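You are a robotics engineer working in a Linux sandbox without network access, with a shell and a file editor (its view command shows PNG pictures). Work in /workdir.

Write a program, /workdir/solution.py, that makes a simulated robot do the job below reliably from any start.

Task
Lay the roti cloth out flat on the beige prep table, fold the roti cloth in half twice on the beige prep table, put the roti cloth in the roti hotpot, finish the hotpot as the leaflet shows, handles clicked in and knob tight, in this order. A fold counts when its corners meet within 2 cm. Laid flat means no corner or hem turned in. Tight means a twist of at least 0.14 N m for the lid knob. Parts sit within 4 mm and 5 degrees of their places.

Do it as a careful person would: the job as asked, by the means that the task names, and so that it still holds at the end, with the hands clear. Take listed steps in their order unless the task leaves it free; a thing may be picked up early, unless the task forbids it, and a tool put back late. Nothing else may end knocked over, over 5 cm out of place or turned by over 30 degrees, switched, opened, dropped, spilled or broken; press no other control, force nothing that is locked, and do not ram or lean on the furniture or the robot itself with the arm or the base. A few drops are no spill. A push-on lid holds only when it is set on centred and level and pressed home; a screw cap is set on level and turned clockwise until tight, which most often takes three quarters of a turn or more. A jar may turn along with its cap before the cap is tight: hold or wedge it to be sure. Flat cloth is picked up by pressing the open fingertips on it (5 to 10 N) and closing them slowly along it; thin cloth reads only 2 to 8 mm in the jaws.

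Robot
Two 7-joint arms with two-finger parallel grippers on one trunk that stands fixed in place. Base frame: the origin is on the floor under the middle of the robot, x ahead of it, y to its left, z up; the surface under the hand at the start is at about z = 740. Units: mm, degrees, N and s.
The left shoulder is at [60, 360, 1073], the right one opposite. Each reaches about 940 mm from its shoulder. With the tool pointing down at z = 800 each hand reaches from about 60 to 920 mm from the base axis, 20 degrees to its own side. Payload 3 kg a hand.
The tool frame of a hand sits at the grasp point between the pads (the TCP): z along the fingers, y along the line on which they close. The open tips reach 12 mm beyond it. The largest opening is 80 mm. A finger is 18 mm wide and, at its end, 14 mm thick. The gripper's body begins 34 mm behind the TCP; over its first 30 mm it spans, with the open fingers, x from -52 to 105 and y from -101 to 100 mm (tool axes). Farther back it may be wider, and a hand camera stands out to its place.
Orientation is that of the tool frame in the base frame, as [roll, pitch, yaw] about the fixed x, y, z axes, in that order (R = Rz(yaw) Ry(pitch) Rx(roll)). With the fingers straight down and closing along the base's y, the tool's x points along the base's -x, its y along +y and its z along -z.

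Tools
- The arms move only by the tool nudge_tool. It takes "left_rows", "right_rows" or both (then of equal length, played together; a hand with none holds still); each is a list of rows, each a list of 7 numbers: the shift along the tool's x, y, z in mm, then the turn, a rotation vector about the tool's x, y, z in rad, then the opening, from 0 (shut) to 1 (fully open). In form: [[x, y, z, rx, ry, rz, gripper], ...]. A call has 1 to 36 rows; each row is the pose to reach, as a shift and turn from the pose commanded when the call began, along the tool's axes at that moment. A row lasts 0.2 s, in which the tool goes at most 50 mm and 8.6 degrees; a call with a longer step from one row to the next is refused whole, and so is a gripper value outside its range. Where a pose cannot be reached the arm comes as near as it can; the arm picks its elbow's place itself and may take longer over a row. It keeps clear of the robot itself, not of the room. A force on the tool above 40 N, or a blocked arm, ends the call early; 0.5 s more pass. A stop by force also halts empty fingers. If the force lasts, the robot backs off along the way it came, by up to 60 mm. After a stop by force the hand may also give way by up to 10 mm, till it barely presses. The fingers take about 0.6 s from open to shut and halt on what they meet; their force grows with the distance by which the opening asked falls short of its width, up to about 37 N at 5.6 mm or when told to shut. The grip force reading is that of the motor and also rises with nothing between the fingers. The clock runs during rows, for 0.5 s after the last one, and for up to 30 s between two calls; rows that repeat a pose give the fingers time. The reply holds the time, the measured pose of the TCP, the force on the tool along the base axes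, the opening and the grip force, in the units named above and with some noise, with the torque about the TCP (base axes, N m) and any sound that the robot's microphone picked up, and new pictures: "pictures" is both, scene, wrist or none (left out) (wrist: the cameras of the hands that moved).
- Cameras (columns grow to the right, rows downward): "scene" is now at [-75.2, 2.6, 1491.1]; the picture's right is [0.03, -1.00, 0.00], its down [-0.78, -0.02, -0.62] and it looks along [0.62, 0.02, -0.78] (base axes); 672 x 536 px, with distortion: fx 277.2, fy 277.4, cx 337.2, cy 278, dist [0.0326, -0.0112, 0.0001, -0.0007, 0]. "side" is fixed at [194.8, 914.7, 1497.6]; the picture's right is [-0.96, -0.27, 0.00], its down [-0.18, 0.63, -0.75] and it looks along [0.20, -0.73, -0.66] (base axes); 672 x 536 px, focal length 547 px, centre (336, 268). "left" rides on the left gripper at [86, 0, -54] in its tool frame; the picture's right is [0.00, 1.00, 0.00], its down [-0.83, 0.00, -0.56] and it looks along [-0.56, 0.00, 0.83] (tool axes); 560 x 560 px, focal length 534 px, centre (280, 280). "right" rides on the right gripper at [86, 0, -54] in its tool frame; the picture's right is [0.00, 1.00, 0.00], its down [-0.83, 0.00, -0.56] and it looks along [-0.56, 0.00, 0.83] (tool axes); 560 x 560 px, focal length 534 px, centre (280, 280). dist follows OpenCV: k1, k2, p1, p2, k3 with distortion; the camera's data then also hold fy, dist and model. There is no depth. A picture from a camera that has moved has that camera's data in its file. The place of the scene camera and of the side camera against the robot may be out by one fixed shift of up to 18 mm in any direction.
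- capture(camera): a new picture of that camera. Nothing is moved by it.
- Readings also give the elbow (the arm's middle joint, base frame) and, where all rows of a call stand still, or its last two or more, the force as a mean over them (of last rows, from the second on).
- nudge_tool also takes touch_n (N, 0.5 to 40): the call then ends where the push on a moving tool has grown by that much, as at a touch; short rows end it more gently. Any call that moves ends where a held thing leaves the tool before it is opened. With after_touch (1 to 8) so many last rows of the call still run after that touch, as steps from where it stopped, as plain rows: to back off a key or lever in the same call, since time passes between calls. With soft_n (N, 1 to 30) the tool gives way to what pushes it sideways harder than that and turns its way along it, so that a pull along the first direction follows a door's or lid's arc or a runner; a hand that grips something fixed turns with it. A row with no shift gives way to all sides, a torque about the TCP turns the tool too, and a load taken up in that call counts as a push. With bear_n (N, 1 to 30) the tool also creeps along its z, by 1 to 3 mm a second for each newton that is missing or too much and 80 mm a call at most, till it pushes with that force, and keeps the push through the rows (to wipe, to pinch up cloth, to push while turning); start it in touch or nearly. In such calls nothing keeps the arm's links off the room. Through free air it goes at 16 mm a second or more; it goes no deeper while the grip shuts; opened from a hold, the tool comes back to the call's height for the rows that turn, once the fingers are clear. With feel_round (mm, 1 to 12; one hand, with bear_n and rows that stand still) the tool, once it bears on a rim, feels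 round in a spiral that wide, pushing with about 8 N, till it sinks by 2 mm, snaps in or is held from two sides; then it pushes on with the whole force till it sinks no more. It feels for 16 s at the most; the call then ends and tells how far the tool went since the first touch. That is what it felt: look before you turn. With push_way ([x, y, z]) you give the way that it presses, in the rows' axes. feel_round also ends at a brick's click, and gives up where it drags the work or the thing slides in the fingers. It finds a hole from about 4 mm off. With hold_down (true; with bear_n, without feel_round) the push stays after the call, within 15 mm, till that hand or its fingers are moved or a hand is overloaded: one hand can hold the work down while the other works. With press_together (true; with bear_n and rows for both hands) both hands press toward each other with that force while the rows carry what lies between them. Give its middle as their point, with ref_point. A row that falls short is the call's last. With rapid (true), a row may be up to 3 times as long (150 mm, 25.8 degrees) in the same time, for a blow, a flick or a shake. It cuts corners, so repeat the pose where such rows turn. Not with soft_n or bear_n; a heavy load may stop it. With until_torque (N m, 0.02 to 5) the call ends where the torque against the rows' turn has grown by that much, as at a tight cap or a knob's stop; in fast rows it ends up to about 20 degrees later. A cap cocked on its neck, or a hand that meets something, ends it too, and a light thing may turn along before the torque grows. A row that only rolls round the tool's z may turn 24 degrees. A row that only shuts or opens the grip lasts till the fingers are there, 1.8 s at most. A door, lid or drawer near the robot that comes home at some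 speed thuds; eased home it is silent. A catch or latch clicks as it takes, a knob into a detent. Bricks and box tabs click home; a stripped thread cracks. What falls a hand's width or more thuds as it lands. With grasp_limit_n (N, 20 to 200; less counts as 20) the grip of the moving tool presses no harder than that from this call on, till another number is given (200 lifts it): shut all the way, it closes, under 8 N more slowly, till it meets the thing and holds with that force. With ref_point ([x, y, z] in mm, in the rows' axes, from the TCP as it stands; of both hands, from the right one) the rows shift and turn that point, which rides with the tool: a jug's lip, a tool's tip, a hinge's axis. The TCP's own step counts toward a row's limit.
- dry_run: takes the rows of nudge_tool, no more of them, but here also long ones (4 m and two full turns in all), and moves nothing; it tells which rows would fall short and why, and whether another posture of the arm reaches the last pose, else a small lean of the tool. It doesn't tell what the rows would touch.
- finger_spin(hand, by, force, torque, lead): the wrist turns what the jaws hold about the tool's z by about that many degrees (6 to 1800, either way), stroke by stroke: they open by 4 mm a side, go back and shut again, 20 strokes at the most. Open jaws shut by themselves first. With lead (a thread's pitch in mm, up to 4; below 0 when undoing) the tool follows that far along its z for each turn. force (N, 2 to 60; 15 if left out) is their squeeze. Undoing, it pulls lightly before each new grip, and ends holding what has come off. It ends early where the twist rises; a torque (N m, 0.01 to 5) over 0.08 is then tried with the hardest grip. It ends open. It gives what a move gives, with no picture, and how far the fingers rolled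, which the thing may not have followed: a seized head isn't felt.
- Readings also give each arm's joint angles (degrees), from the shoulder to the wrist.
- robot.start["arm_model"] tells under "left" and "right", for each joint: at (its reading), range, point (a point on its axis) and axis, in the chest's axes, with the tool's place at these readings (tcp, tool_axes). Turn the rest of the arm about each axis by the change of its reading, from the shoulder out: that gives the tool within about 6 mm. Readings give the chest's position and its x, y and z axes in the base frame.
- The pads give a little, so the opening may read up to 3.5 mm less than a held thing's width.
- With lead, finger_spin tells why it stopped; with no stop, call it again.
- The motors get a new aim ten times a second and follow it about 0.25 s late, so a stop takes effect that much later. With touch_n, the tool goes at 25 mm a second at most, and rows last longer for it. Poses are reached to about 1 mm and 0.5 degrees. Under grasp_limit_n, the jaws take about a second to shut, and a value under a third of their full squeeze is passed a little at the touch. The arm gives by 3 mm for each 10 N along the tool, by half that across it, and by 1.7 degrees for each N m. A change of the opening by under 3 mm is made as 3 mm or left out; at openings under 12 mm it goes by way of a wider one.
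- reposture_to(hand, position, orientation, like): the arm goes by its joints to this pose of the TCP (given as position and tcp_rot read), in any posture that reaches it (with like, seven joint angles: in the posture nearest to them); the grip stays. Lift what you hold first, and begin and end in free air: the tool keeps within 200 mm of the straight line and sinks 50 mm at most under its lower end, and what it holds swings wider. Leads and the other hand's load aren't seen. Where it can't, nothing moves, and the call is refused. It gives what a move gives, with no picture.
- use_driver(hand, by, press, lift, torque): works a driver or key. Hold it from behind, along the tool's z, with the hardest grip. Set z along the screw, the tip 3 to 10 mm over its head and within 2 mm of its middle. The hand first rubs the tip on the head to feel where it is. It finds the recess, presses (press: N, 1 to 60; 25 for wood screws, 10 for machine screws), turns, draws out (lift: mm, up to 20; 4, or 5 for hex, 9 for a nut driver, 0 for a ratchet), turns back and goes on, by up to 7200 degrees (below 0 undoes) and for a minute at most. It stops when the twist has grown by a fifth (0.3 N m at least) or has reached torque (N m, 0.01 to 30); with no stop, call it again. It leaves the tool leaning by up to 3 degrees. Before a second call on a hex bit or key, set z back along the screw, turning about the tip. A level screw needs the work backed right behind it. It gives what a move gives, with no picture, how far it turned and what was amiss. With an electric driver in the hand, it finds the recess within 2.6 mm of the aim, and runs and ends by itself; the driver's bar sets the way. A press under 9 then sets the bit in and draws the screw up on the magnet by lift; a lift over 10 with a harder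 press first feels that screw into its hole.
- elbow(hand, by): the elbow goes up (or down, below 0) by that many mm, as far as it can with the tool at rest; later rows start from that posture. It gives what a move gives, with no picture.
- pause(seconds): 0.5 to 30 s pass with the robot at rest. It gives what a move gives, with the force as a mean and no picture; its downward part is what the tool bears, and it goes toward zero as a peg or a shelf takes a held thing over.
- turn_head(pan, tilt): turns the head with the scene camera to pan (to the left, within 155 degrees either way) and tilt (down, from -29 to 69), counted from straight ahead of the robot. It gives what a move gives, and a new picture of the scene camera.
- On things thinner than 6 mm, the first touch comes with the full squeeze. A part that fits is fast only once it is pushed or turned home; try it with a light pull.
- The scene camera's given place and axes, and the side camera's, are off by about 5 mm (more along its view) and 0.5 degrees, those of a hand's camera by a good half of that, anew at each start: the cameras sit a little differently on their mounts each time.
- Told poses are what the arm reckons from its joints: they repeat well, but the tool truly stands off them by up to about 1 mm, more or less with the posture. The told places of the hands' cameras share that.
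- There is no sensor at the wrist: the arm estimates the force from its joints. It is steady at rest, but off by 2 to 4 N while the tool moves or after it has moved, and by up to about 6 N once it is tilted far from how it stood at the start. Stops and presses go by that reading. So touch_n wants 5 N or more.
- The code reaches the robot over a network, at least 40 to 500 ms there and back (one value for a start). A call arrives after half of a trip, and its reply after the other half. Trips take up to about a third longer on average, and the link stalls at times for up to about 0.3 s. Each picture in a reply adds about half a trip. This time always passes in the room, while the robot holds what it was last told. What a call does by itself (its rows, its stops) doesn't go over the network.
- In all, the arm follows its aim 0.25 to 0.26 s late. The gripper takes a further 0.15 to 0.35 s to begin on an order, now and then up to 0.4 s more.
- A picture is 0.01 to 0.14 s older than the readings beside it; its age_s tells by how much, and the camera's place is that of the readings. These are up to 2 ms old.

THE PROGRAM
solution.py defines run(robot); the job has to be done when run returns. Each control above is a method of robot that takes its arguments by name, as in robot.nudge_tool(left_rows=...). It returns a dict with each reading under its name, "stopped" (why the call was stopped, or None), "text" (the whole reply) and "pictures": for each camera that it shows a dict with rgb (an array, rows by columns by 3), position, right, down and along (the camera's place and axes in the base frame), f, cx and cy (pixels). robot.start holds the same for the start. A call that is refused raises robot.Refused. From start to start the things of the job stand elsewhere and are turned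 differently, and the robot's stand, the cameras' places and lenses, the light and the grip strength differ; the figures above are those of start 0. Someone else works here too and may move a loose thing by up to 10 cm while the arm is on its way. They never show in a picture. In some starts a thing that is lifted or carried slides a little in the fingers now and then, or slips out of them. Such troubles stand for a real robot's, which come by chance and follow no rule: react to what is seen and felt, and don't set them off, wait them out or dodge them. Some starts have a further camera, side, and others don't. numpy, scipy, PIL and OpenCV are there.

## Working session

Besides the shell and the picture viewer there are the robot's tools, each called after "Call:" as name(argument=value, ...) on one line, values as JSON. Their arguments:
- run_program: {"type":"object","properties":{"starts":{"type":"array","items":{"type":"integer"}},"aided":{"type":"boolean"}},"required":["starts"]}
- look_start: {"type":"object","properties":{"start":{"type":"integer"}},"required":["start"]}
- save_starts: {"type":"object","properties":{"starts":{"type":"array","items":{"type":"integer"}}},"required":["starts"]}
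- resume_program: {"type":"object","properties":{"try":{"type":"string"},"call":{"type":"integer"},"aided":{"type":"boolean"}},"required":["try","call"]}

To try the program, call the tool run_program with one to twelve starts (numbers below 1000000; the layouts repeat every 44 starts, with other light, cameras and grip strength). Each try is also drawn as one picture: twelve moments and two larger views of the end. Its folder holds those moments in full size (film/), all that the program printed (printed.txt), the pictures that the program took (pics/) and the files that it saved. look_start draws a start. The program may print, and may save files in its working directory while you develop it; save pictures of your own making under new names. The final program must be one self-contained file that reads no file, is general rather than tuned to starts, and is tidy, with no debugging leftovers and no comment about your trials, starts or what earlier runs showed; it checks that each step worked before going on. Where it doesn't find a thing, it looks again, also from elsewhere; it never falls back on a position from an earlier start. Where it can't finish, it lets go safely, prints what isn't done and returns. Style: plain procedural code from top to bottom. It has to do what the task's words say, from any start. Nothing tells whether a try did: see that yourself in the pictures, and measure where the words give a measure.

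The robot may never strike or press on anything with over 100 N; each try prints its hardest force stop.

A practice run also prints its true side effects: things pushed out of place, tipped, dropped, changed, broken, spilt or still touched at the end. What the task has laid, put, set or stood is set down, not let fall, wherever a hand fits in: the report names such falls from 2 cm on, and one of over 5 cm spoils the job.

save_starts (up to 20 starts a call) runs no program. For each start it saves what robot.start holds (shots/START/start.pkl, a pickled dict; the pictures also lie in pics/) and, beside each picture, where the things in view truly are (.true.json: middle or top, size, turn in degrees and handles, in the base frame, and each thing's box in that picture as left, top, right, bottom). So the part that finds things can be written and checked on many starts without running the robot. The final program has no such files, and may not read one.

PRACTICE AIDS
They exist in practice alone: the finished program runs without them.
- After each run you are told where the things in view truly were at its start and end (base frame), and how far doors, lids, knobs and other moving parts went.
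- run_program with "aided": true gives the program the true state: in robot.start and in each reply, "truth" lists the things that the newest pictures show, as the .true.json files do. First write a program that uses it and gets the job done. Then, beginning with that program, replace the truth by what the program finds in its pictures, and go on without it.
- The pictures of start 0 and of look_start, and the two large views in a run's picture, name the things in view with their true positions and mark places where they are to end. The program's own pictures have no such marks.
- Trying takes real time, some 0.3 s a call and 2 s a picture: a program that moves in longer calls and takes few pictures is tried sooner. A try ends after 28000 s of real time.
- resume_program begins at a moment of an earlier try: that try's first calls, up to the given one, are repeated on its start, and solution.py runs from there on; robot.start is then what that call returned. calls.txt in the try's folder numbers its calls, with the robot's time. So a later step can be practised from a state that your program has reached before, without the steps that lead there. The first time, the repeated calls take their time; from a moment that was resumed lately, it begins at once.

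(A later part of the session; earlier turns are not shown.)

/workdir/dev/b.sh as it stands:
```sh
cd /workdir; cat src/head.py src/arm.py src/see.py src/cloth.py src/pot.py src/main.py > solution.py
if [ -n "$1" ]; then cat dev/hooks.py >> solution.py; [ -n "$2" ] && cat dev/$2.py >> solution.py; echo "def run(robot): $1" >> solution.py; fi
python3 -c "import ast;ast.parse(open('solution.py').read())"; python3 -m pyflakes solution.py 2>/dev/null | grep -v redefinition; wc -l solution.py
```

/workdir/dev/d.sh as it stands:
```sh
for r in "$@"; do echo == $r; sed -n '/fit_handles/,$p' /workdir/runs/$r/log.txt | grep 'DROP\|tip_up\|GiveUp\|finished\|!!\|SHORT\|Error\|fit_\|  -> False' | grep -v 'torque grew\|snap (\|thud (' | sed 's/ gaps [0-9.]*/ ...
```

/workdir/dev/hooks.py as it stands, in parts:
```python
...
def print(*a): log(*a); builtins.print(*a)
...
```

```bash
cd /workdir && sh dev/d.sh 092_start49 092_start53 092_start45 092_start46 092_start51 | cut -c1-150 | head -120; cat dev/t31.py dev/t33.py dev/t13.py dev/t11.py
```

```text
== 092_start49
    52  fit_handles (call 26)
    88   DROP handle 0.09 [('[445,-335,792]', 0), ('[510,-356,778]', 0)]
   186  GiveUp the handle can't be gripped
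== 092_start53
    54  fit_handles (call 26)
   131   DROP handle 0.34 [('[533,-162,747]', 91), ('[311,84,813]', 0)]
   144    tip_up handle {[532.6,-157.1] top:752 width:45 points:180 on its side:False} (call 75)
   156      -> False g 22.1
   156     -> False g 22.1
   158    tip_up handle {[532.1,-157.2] top:752 width:45.1 points:179.3 on its side:False} (call 83)
   169      -> False g 22.1
   169     -> False g 22.1
   172    tip_up handle {[532.5,-157.1] top:752 width:44.9 points:179.2 on its side:False} (call 91)
   183      -> False g 22.1
   183     -> False g 22.1
   186    tip_up handle {[532.3,-148.7] top:752 width:59.9 points:449.7 on its side:True} (call 99)
   200      -> False g 22.1
   200     -> False g 22.1
   204    tip_up handle {[532.4,-149] top:752 width:59.6 points:450 on its side:True} (call 107)
   218      -> False g 22.1
   218     -> False g 22.1
   222    tip_up handle {[532.8,-148.7] top:752 width:60 points:449.5 on its side:True} (call 115)
   236      -> False g 22.1
   236     -> False g 22.1
   240    tip_up handle {[532.2,-148.1] top:752 width:57.8 points:449.8 on its side:True} (call 123)
   254      -> False g 22.1
   254     -> False g 22.1
   258    tip_up handle {[532.4,-149.2] top:752 width:59.8 points:449.8 on its side:True} (call 131)
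   272      -> False g 22.1
   272     -> False g 22.1
   272  GiveUp the handle can't be gripped
== 092_start45
    55  fit_handles (call 24)
    96   DROP handle 0.25 [('[494,-397,778]', 0), ('[476,-309,751]', 100)]
   142    tip_up handle {[484.1,-330.7] top:752 width:12.3 points:23.4 on its side:False} (call 71)
   161      -> False g 22.1
   161     -> False g 22.1
   166    tip_up handle {[487,-338.1] top:752 width:12.1 points:21.1 on its side:False} (call 82)
   186      -> False g 22.1
   186     -> False g 22.1
   190    tip_up handle {[488.3,-346.2] top:752 width:12.3 points:17.6 on its side:False} (call 93)
   210      -> False g 22.1
   210     -> False g 22.1
   214    tip_up handle {[489.9,-354] top:752 width:12 points:15.8 on its side:False} (call 104)
   234      -> False g 22.1
   234     -> False g 22.1
   239    tip_up handle {[491.5,-361.6] top:752 width:12.2 points:14 on its side:False} (call 115)
   258      -> False g 25.7
   258     -> False g 25.7
   264    tip_up handle {[487.4,-373.4] top:752 width:12.2 points:12.7 on its side:False} (call 128)
   284      -> False g 22.1
   284     -> False g 22.1
   291    tip_up handle {[448.7,-335.6] top:752 width:12.1 points:12.8 on its side:False} (call 141)
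   310      -> False g 25.7
   310     -> False g 25.7
   315    tip_up handle {[450.4,-345.2] top:752 width:12.2 points:12.5 on its side:False} (call 152)
   334      -> False g 25.7
   334     -> False g 25.7
   334  GiveUp the handle can't be gripped
== 092_start46
    62  fit_handles (call 26)
   145   DROP handle 0.11 [('[458,11,813]', 0), ('[496,-362,765]', 109)]
   163    tip_up handle {[504.2,-382.4] top:752 width:13.7 points:21.9 on its side:False} (call 75)
   178      !! heard: thud stopped in row 11 (right hand): the held thing left the tool (call 81)
   182      -> False g 0.0
   186     -> False g 22.0
   193    tip_up handle {[491.1,-185.4] top:764 width:61.3 points:208.5 on its side:True} (call 88)
   244    !! heard: snap stopped in row 10 (right hand): it sank and bears again, or is held from two sides (call 107)
   255  fit_lid (call 109)
   290   DROP lid 0.77 [('[324,-328,787]', 15)]
   315    MOVE SHORT {'right': ('[312.8,-291.3,943.6,68.8,-1.5,-1.1]', '[318.4,-333.6,834,51.1,-15.5,-1.1]', '[62.5,-72.1,-61.8,17
   328    MOVE SHORT {'right': ('[312.9,-292.2,943.5,68.6,-1.6,-1.1]', '[318.5,-333.8,834.1,51.1,-15.6,-1.3]', '[62.8,-72.8,-62.3,
   342    MOVE SHORT {'right': ('[312.4,-291.8,943.8,68.5,-1.4,-0.8]', '[318.6,-333.7,834.2,51.1,-15.6,-1.2]', '[62.7,-72.2,-61.8,
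   355    MOVE SHORT {'right': ('[312.1,-292.5,943.5,68.6,-1.6,-0.8]', '[318.8,-333.7,834.1,51.1,-15.6,-1.1]', '[62.6,-72.9,-62.3,
   368    MOVE SHORT {'right': ('[313.2,-292,943,68.9,-1.3,-0.9]', '[318.6,-333.5,834,51.1,-15.4,-1.3]', '[62.7,-71.7,-61.9,173.6,
   381    MOVE SHORT {'right': ('[313.2,-292.7,941.9,68.8,-1.6,-0.7]', '[318.6,-333.8,834.1,51.1,-15.6,-1.2]', '[62.1,-71.3,-62,17
   394    MOVE SHORT {'right': ('[311.9,-292.7,943.4,68.6,-1.4,-0.6]', '[318.5,-333.8,834,51.1,-15.5,-1.2]', '[62.7,-72.8,-62.3,17
   407    MOVE SHORT {'right': ('[312.9,-293.3,942.4,68.3,-1.4,-1]', '[318.6,-333.7,834.1,51.1,-15.5,-1.3]', '[62.4,-72.3,-62.2,17
   411  GiveUp the lid can't be gripped
== 092_start51
    58  fit_handles (call 23)
   106   MOVE SHORT {'right': ('[561.1,134.8,891.7,174.3,-0.2,0.2]', '[562,136,905.7,174.3,0.1,-0.3]', '[28.3,40.8,20.3,88.4,-16.2
   130   DROP handle 0.75 [('[563,136,813]', 0), ('[542,-190,771]', 0)]
   260  GiveUp the handle can't be gripped
exec(open('/workdir/dev/t11.py').read())
# best view of each fallen part, as a plan
name=sys.argv[1]; best={}
for f in sorted(sum((glob.glob(f'/workdir/runs/{p}/*.pkl') for p in sys.argv[2:]),[])):
    d=pickle.load(open(f,'rb'))
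    for t in things(d,name):
        if t['tilt']>6 and t['centre'][2]>700:
            off=np.linalg.norm(np.array(t['centre'][:2])-d['aim']); k=(f.split('/')[3],t['tilt'],tuple(t['centre']))
            if off<best.get(k,(150,))[0]: best[k]=(off,f,t)
ims=[]
for k,(off,f,t) in best.items():
    v,d=load(f); v['planes']=d['pic']['rgb'].astype(np.float32); p=plan_of(v,t['centre'][2]); im=np.dstack([p['light'],p['blue'],p['green']]).clip(0,255).astype(np.uint8)
    im=cv2.getRectSubPix(im,(106,106),tuple(map(float,np.array(t['centre'][:2])-p['origin']))); im=cv2.resize(im,(318,318),interpolation=cv2.INTER_CUBIC)
    cv2.putText(im,f"{k[0][:3]}_{k[0][9:]} {f.split('/')[-1][:3]} z{t['centre'][2]:.0f} t{t['tilt']} off{off:.0f}",(2,14),0,.5,(0,255,255),1); ims.append(im)
while len(ims)%5: ims.append(np.zeros_like(ims[0]))
cv2.imwrite('/workdir/dev/v.png',np.vstack([np.hstack(ims[i:i+5]) for i in range(0,len(ims),5)]))
exec(open('/workdir/dev/t11.py').read())
import random; random.seed(1); N=[]
for f in sorted(sum((glob.glob(f'/workdir/runs/{p}/*.pkl') for p in sys.argv[1:]),[])):
    d=pickle.load(open(f,'rb'))
    if not d['truth'] or not np.any(d['tint']) or not np.any(d['world']['camera error']['right']): continue
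    T=[t for t in things(d,'hotpot handle') if t['tilt']>50 and t['centre'][2]>700]; near=[t for t in T if np.linalg.norm(t['centre'][:2]-np.array(d['aim']))<140]
    if not near and random.random()>.25: continue
    v,d=load(f); tag=f.split('/')[3][:3]+f.split('/')[3][9:].rjust(3,'_')+':'+f.split('/')[4][:3]
    r=find_flat_handle(v); t=min(T,key=lambda t:np.linalg.norm(t['centre'][:2]-r['centre']),default=None)
    if t and np.linalg.norm(t['centre'][:2]-r['centre'])<15: print('ok',tag,round(np.linalg.norm(t['centre'][:2]-v['aim'])),t['tilt'],t['centre'][2],round(r['score'],2),turned(r['centre']-t['centre'][:2],-r['heading']).round(1),round(wrap(r['heading']-t['yaw'])),r['top'])
    elif near: print('MISS',tag,round(np.linalg.norm(near[0]['centre'][:2]-v['aim'])),near[0]['tilt'],near[0]['centre'][2],round(r['score'],2))
    else: N.append((round(r['score'],2),tag))
print(len(N),sorted(N)[::-1][:8])
exec(open('/workdir/dev/t11.py').read())
import time
E={'h':[],'k':[],'l':[]}
for f in sorted(glob.glob(sys.argv[1])):
    v,d=load(f); world['pot'].setdefault('sockets',0)
    if not d['truth'] or '001_' in f: continue
    pots=things(d,'roti hotpot')
    if pots: world['pot']={'centre':np.array(pots[0]['centre'][:2]),'sockets':pots[0]['yaw']+90}
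    for key,name,fn in (('h','hotpot handle',find_handle),('k','lid knob',find_knob),('l','hotpot lid',find_lid)):
        T=[t for t in things(d,name) if t['tilt']<10 and (key!='h' or t['foot_top_z'][1]<835)]
        near=[t for t in T if np.linalg.norm(t['centre'][:2]-v['aim'])<130]
        r=fn(v); tag=f.split('/')[1]+':'+f.split('/')[2][:3]
        if r is None:
            if near: print('MISS',key,tag,[(round(np.linalg.norm(t['centre'][:2]-v['aim'])),t['foot_top_z'][1]) for t in near])
            continue
        t=min(things(d,name),key=lambda t:np.linalg.norm(t['centre'][:2]-r['centre']),default=None)
        if t is None or np.linalg.norm(t['centre'][:2]-r['centre'])>12: print('FALSE',key,tag,r['centre'].round(), t and t['centre']); continue
        if np.linalg.norm(r['centre']-v['aim'])<14 and np.any(d['world']['camera error']['right']):
            e=[*(r['centre']-t['centre'][:2]),r['top']-t['foot_top_z'][1],wrap(r.get('heading',t['yaw'])-t['yaw'],180) if key=='h' else 0]
            if np.abs(e[:2]).max()>1.8 or abs(e[2])>4: print('big',key,tag,np.round(e,1))
            if t['tilt']<3: E[key].append(e)
            else: print('tilted',key,tag,t['tilt'],np.round(e,1))
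for k,e in E.items():
    if e: e=np.array(e); print(k,len(e),'mean',e.mean(0).round(2),'sd',e.std(0).round(2),'max',np.abs(e).max(0).round(1))
import sys; sys.path.insert(0,'/workdir/dev')
import pickle,glob,re
src=''.join(open(f'/workdir/src/{n}.py').read() for n in ('head','arm','see','cloth','pot')); exec(src)
def load(f):
    d=pickle.load(open(f,'rb')); p=d['pic']
    view={n:np.array(p[n],float) for n in ("position","right","down","along","f","cx","cy")}
    view.update(position=d['position'],aim=d['aim'],planes=colour_planes(p['rgb'])-d['tint'],clear=d['clear'],yaw=0); world.update(d['world']); world['pot'].setdefault('sockets',0); world['front']=d['world'].get('front',245)
    return view,d
def things(d,name): return [t for t in d['truth'] or [] if t['name']==name and 'centre' in t]
```

```bash
cd /workdir && python3 dev/t31.py 'hotpot handle' '08*' '09*' && python3 -c "
from PIL import Image
im=Image.open('dev/v.png'); print(im.size)"; python3 dev/t33.py '09*' | tail -60
```

```text
(1590, 954)
ok 090_32:010 30 82 768.0 2.12 [ 2.1 -0.3] -89 752.0
ok 090_32:011 36 82 768.0 1.87 [-2.3 -0.5] -89 752.0
ok 090_32:013 3 88 766.0 2.19 [ 1.  -0.9] -89 752.0
ok 090_32:014 22 88 766.0 2.21 [1.2 0.3] -89 752.0
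ok 091_47:019 123 92 759.0 2.1 [0.  1.8] -88 772.0
ok 091_47:020 15 92 759.0 2.06 [ 2.2 -0.3] -92 752.0
ok 091_47:021 80 92 759.0 2.01 [-0.2 -1.2] -92 752.0
ok 091_47:023 109 92 759.0 2.06 [-0.5 -1.8] -92 752.0
ok 091_47:024 11 92 759.0 2.09 [ 2.3 -0.9] -92 752.0
MISS 091_53:024 116 90 778.0 0.78
MISS 091_53:026 68 90 778.0 0.75
ok 092_45:018 189 100 751.0 1.55 [2.8 3.4] -91 752.0
ok 092_45:019 34 100 751.0 1.76 [4.5 1.9] -91 752.0
ok 092_45:020 91 100 751.0 1.52 [5.6 0.3] -91 752.0
ok 092_45:021 188 100 751.0 1.55 [3.6 2.9] -91 752.0
ok 092_45:022 101 100 751.0 1.51 [5.9 1.3] -91 752.0
ok 092_45:023 21 100 751.0 1.68 [4.6 1. ] -91 752.0
ok 092_45:024 14 101 752.0 1.73 [5.4 1.5] -89 752.0
ok 092_45:025 15 101 752.0 1.71 [4.2 0.9] -90 752.0
ok 092_45:026 15 101 752.0 1.68 [4.7 1.4] -88 752.0
ok 092_45:027 15 101 752.0 1.7 [4.8 1.5] -90 752.0
ok 092_45:028 14 91 747.0 1.48 [3.8 1.1] -89 752.0
ok 092_45:029 23 91 747.0 1.47 [3.9 1.1] -89 752.0
ok 092_45:030 75 91 747.0 1.46 [4.2 1.6] -93 752.0
ok 092_45:031 24 91 747.0 1.45 [3.6 1.6] -89 752.0
ok 092_45:032 14 91 747.0 1.45 [3.9 2.4] -93 752.0
ok 092_46:023 16 109 765.0 2.08 [4.1 2. ] -90 752.0
ok 092_46:024 8 109 765.0 2.08 [3.7 0.6] -90 752.0
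ok 092_46:025 24 109 765.0 1.98 [5.8 1.3] -90 752.0
ok 092_46:026 77 91 759.0 2.29 [ 4.6 -0.5] -91 764.0
ok 092_46:027 16 91 759.0 2.12 [ 3.6 -0.3] -91 764.0
ok 092_53:024 26 91 747.0 1.51 [1.6 0.2] 89 752.0
ok 092_53:025 13 91 747.0 1.54 [2.2 0.3] 89 752.0
ok 092_53:026 5 91 747.0 1.52 [1.8 0.3] 89 752.0
ok 092_53:027 5 91 747.0 1.52 [1.7 0.3] 89 752.0
ok 092_53:028 5 91 747.0 1.54 [3.  0.4] 89 752.0
ok 092_53:029 13 91 747.0 1.52 [2.6 0.7] 89 752.0
ok 092_53:030 13 91 747.0 1.52 [ 2.  -0.2] 89 752.0
ok 092_53:031 13 91 747.0 1.52 [2.7 0.6] 89 752.0
ok 092_53:032 14 91 747.0 1.52 [2.5 0.5] 89 752.0
52 [(1.24, '092_49:021'), (1.2, '091_49:017'), (1.19, '092_46:017'), (1.19, '091_53:019'), (1.19, '091_53:018'), (1.19, '090_20:008'), (1.18, '092_53:021'), (0.89, '090_32:016')]
```

View /workdir/dev/v.png

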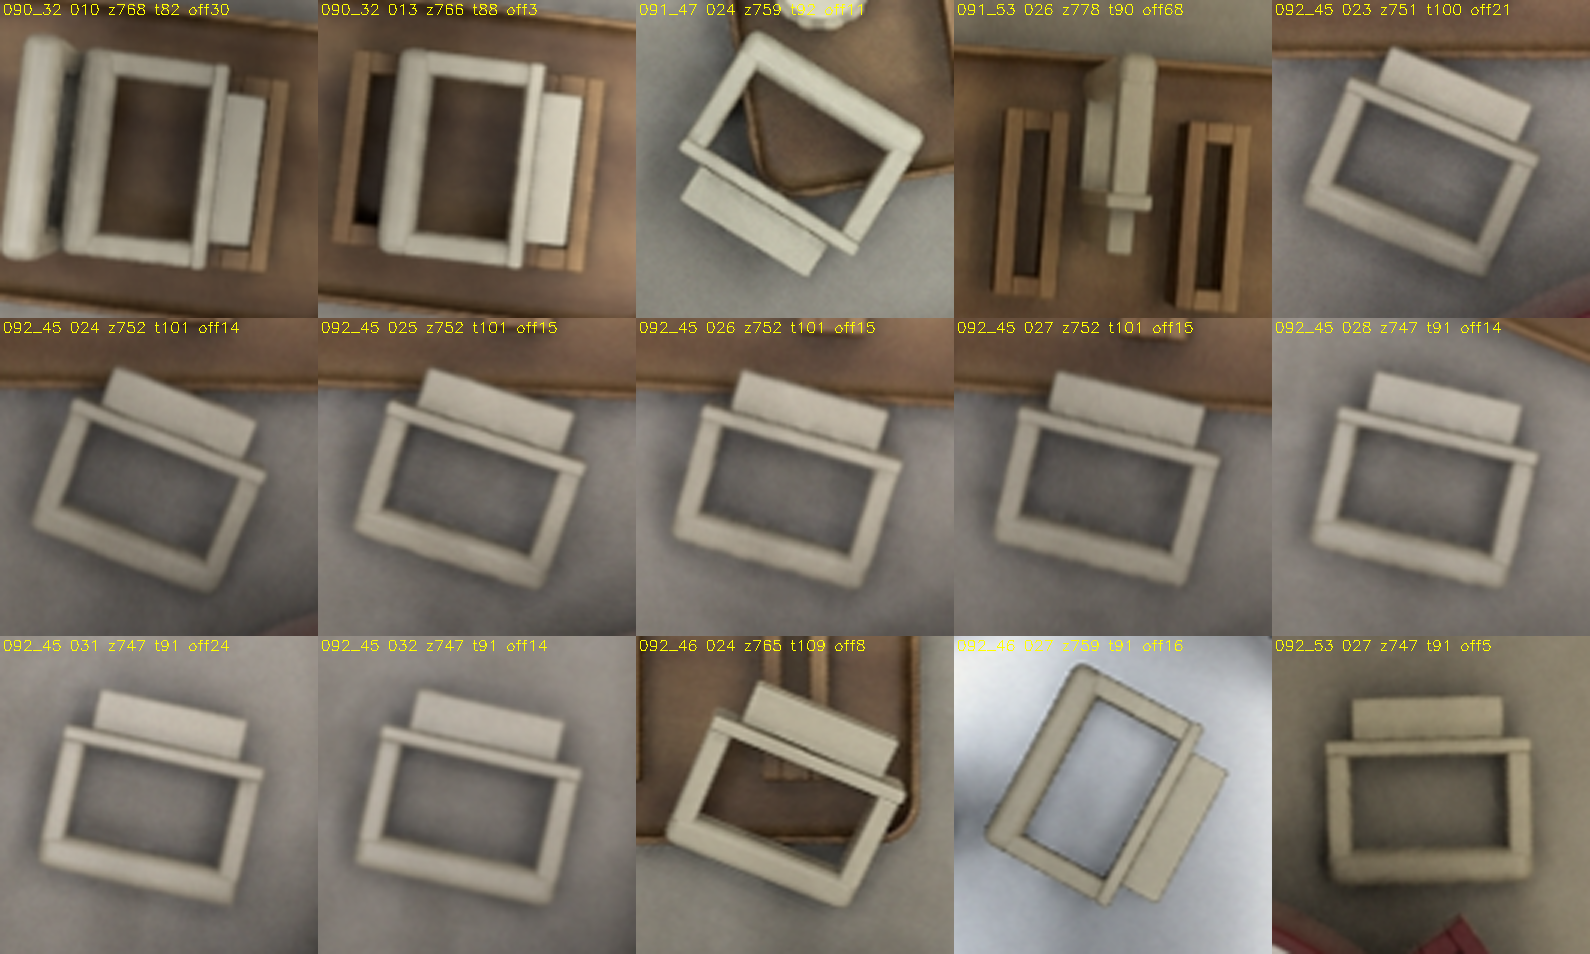

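```bash
cd /workdir && cat dev/r.py; sed -n '/fit_handles/,$p' runs/092_start45/log.txt | cut -c1-170 | head -40; ls runs/092_start45/*.pkl | sed -n 15,26p; ls runs/092_start45 | grep -v pkl
```

```text
# usage: r.py BODY OVERRIDES run_start:view ... : builds a solution that resumes from these saved views
import sys,glob,pickle,subprocess,re
body,x=sys.argv[1],sys.argv[2]; saved={}
for spec in sys.argv[3:]:
    run,n=spec.split(':'); d=pickle.load(open(glob.glob(f'/workdir/runs/{run}/{int(n):03d}_*.pkl')[0],'rb'))
    t=[float(l.split()[1]) for l in open(f'/workdir/runs/{run}/calls.txt') if l.split()[0]==str(d['call'])][0]
    w=d['world']; w['cloth']=d['aim']
    saved[t]=(pickle.dumps(w),d['call']); print(run,'call',d['call'],'t',t)
subprocess.run(['sh','/workdir/dev/b.sh',f"dev(robot, {body}, *SAVED[min(SAVED, key=lambda t: abs(t - robot.start['time_s']))])",x if x!='-' else ''])
open('/workdir/solution.py','a').write(f'SAVED = {saved!r}\n')
    55  fit_handles (call 24)
    60   #11 handle tray {centre:[504.1,-397.9]} ('err', '[-1.9,-0.9]', -90.0)
    62   #12 knob {centre:[443.9,-398.3] top:774 width:30.8 heading:86.1} ('err', '[-2.1,-1.3]', -90.0)
    62   calibrate right _ [443.9,-398.3] 776 (call 30)
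    73    -> [444,-397.2] gaps 27.7 79.9
    78   #15 hotpot {centre:[570.6,-145.9] sockets:178.8 radius:127} ('err', '[-1.4,0.1]', -91.0)
    78   take handle (call 36)
    83    #17 handle {centre:[556.3,-396.4] top:807 width:10.4 heading:90} ('err', '[-1.7,0.6]', -90.0)
    87    feel_down [556.3,-396.4,801,90,0,0] (call 41)
    89     -> 801.2 gaps 27.7 36.0
    90    -> [556.4,-396.5,801,89.9,0,-0.2] gaps 27.7 11.6
    96   DROP handle 0.25 [('[494,-397,778]', 0), ('[476,-309,751]', 100)]
   104   #18 hotpot {centre:[570.6,-146.2] sockets:178.5 radius:127.4} ('err', '[-1.4,-0.2]', -91.0)
   104   take handle (call 51)
   110    #20 handle {centre:[492.2,-396.9] top:802 width:10 heading:90} ('err', '[-1.8,0.1]', -90.0)
   113    feel_down [492.2,-396.9,796,90,0,0] (call 56)
   115     -> 796.5 gaps 27.7 36.3
   116    -> [492,-397,796.4,89.8,-0.1,0.1] gaps 27.7 11.6
   116   carry handle [421.6,-142.3,837,88.5,0,0] (call 58)
   123    -> True gaps 27.7 11.2
   123   feel_down [421.6,-142.3,827,88.5,0,0] (call 61)
   126    -> 832.5 gaps 27.7 11.2
   126   press_down 24 (call 62)
   126    !! heard: snap (call 63)
   128    -> 831.2 gaps 27.7 11.2
   136   #21 hotpot {centre:[570.5,-146] sockets:178.5 radius:127.4} ('err', '[-1.5,-0]', -91.0)
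   136   take handle (call 67)
   142    #23 handle {centre:[484.1,-330.7] top:752 width:12.3 heading:23.4 points:23.4 on its side:False} ('err', '[8.1,-21.7]', -157.0)
   142    tip_up handle {centre:[484.1,-330.7] top:752 width:12.3 heading:23.4 points:23.4 on its side:False} (call 71)
   142     grip_fallen handle {centre:[484.1,-330.7] top:752 width:12.3 heading:23.4 points:23.4 on its side:False} (call 71)
   148      feel_down [484.1,-330.7,774,23.4,0,0] (call 73)
   152       -> 773.6 gaps 27.7 79.9
   156      feel_down [484.1,-330.7,755,23.4,0,0] (call 76)
   157       -> 772.8 gaps 27.7 79.9
   161      -> False gaps 27.7 22.1
   161     -> False gaps 27.7 22.1
   166    #24 handle {centre:[487,-338.1] top:752 width:12.1 heading:21.1 points:21.1 on its side:False} ('err', '[7,-21.1]', -159.0)
   166    tip_up handle {centre:[487,-338.1] top:752 width:12.1 heading:21.1 points:21.1 on its side:False} (call 82)
   166     grip_fallen handle {centre:[487,-338.1] top:752 width:12.1 heading:21.1 points:21.1 on its side:False} (call 82)
   172      feel_down [487,-338.1,774,21.1,0,0] (call 84)
runs/092_start45/015_locate.pkl
runs/092_start45/016_locate.pkl
runs/092_start45/017_locate.pkl
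runs/092_start45/018_locate.pkl
runs/092_start45/019_locate.pkl
runs/092_start45/020_locate.pkl
runs/092_start45/021_locate.pkl
runs/092_start45/022_locate.pkl
runs/092_start45/023_locate.pkl
runs/092_start45/024_locate.pkl
runs/092_start45/025_locate.pkl
runs/092_start45/026_locate.pkl
calls.txt
film
film.png
log.txt
pics
printed.txt
solution.py
```

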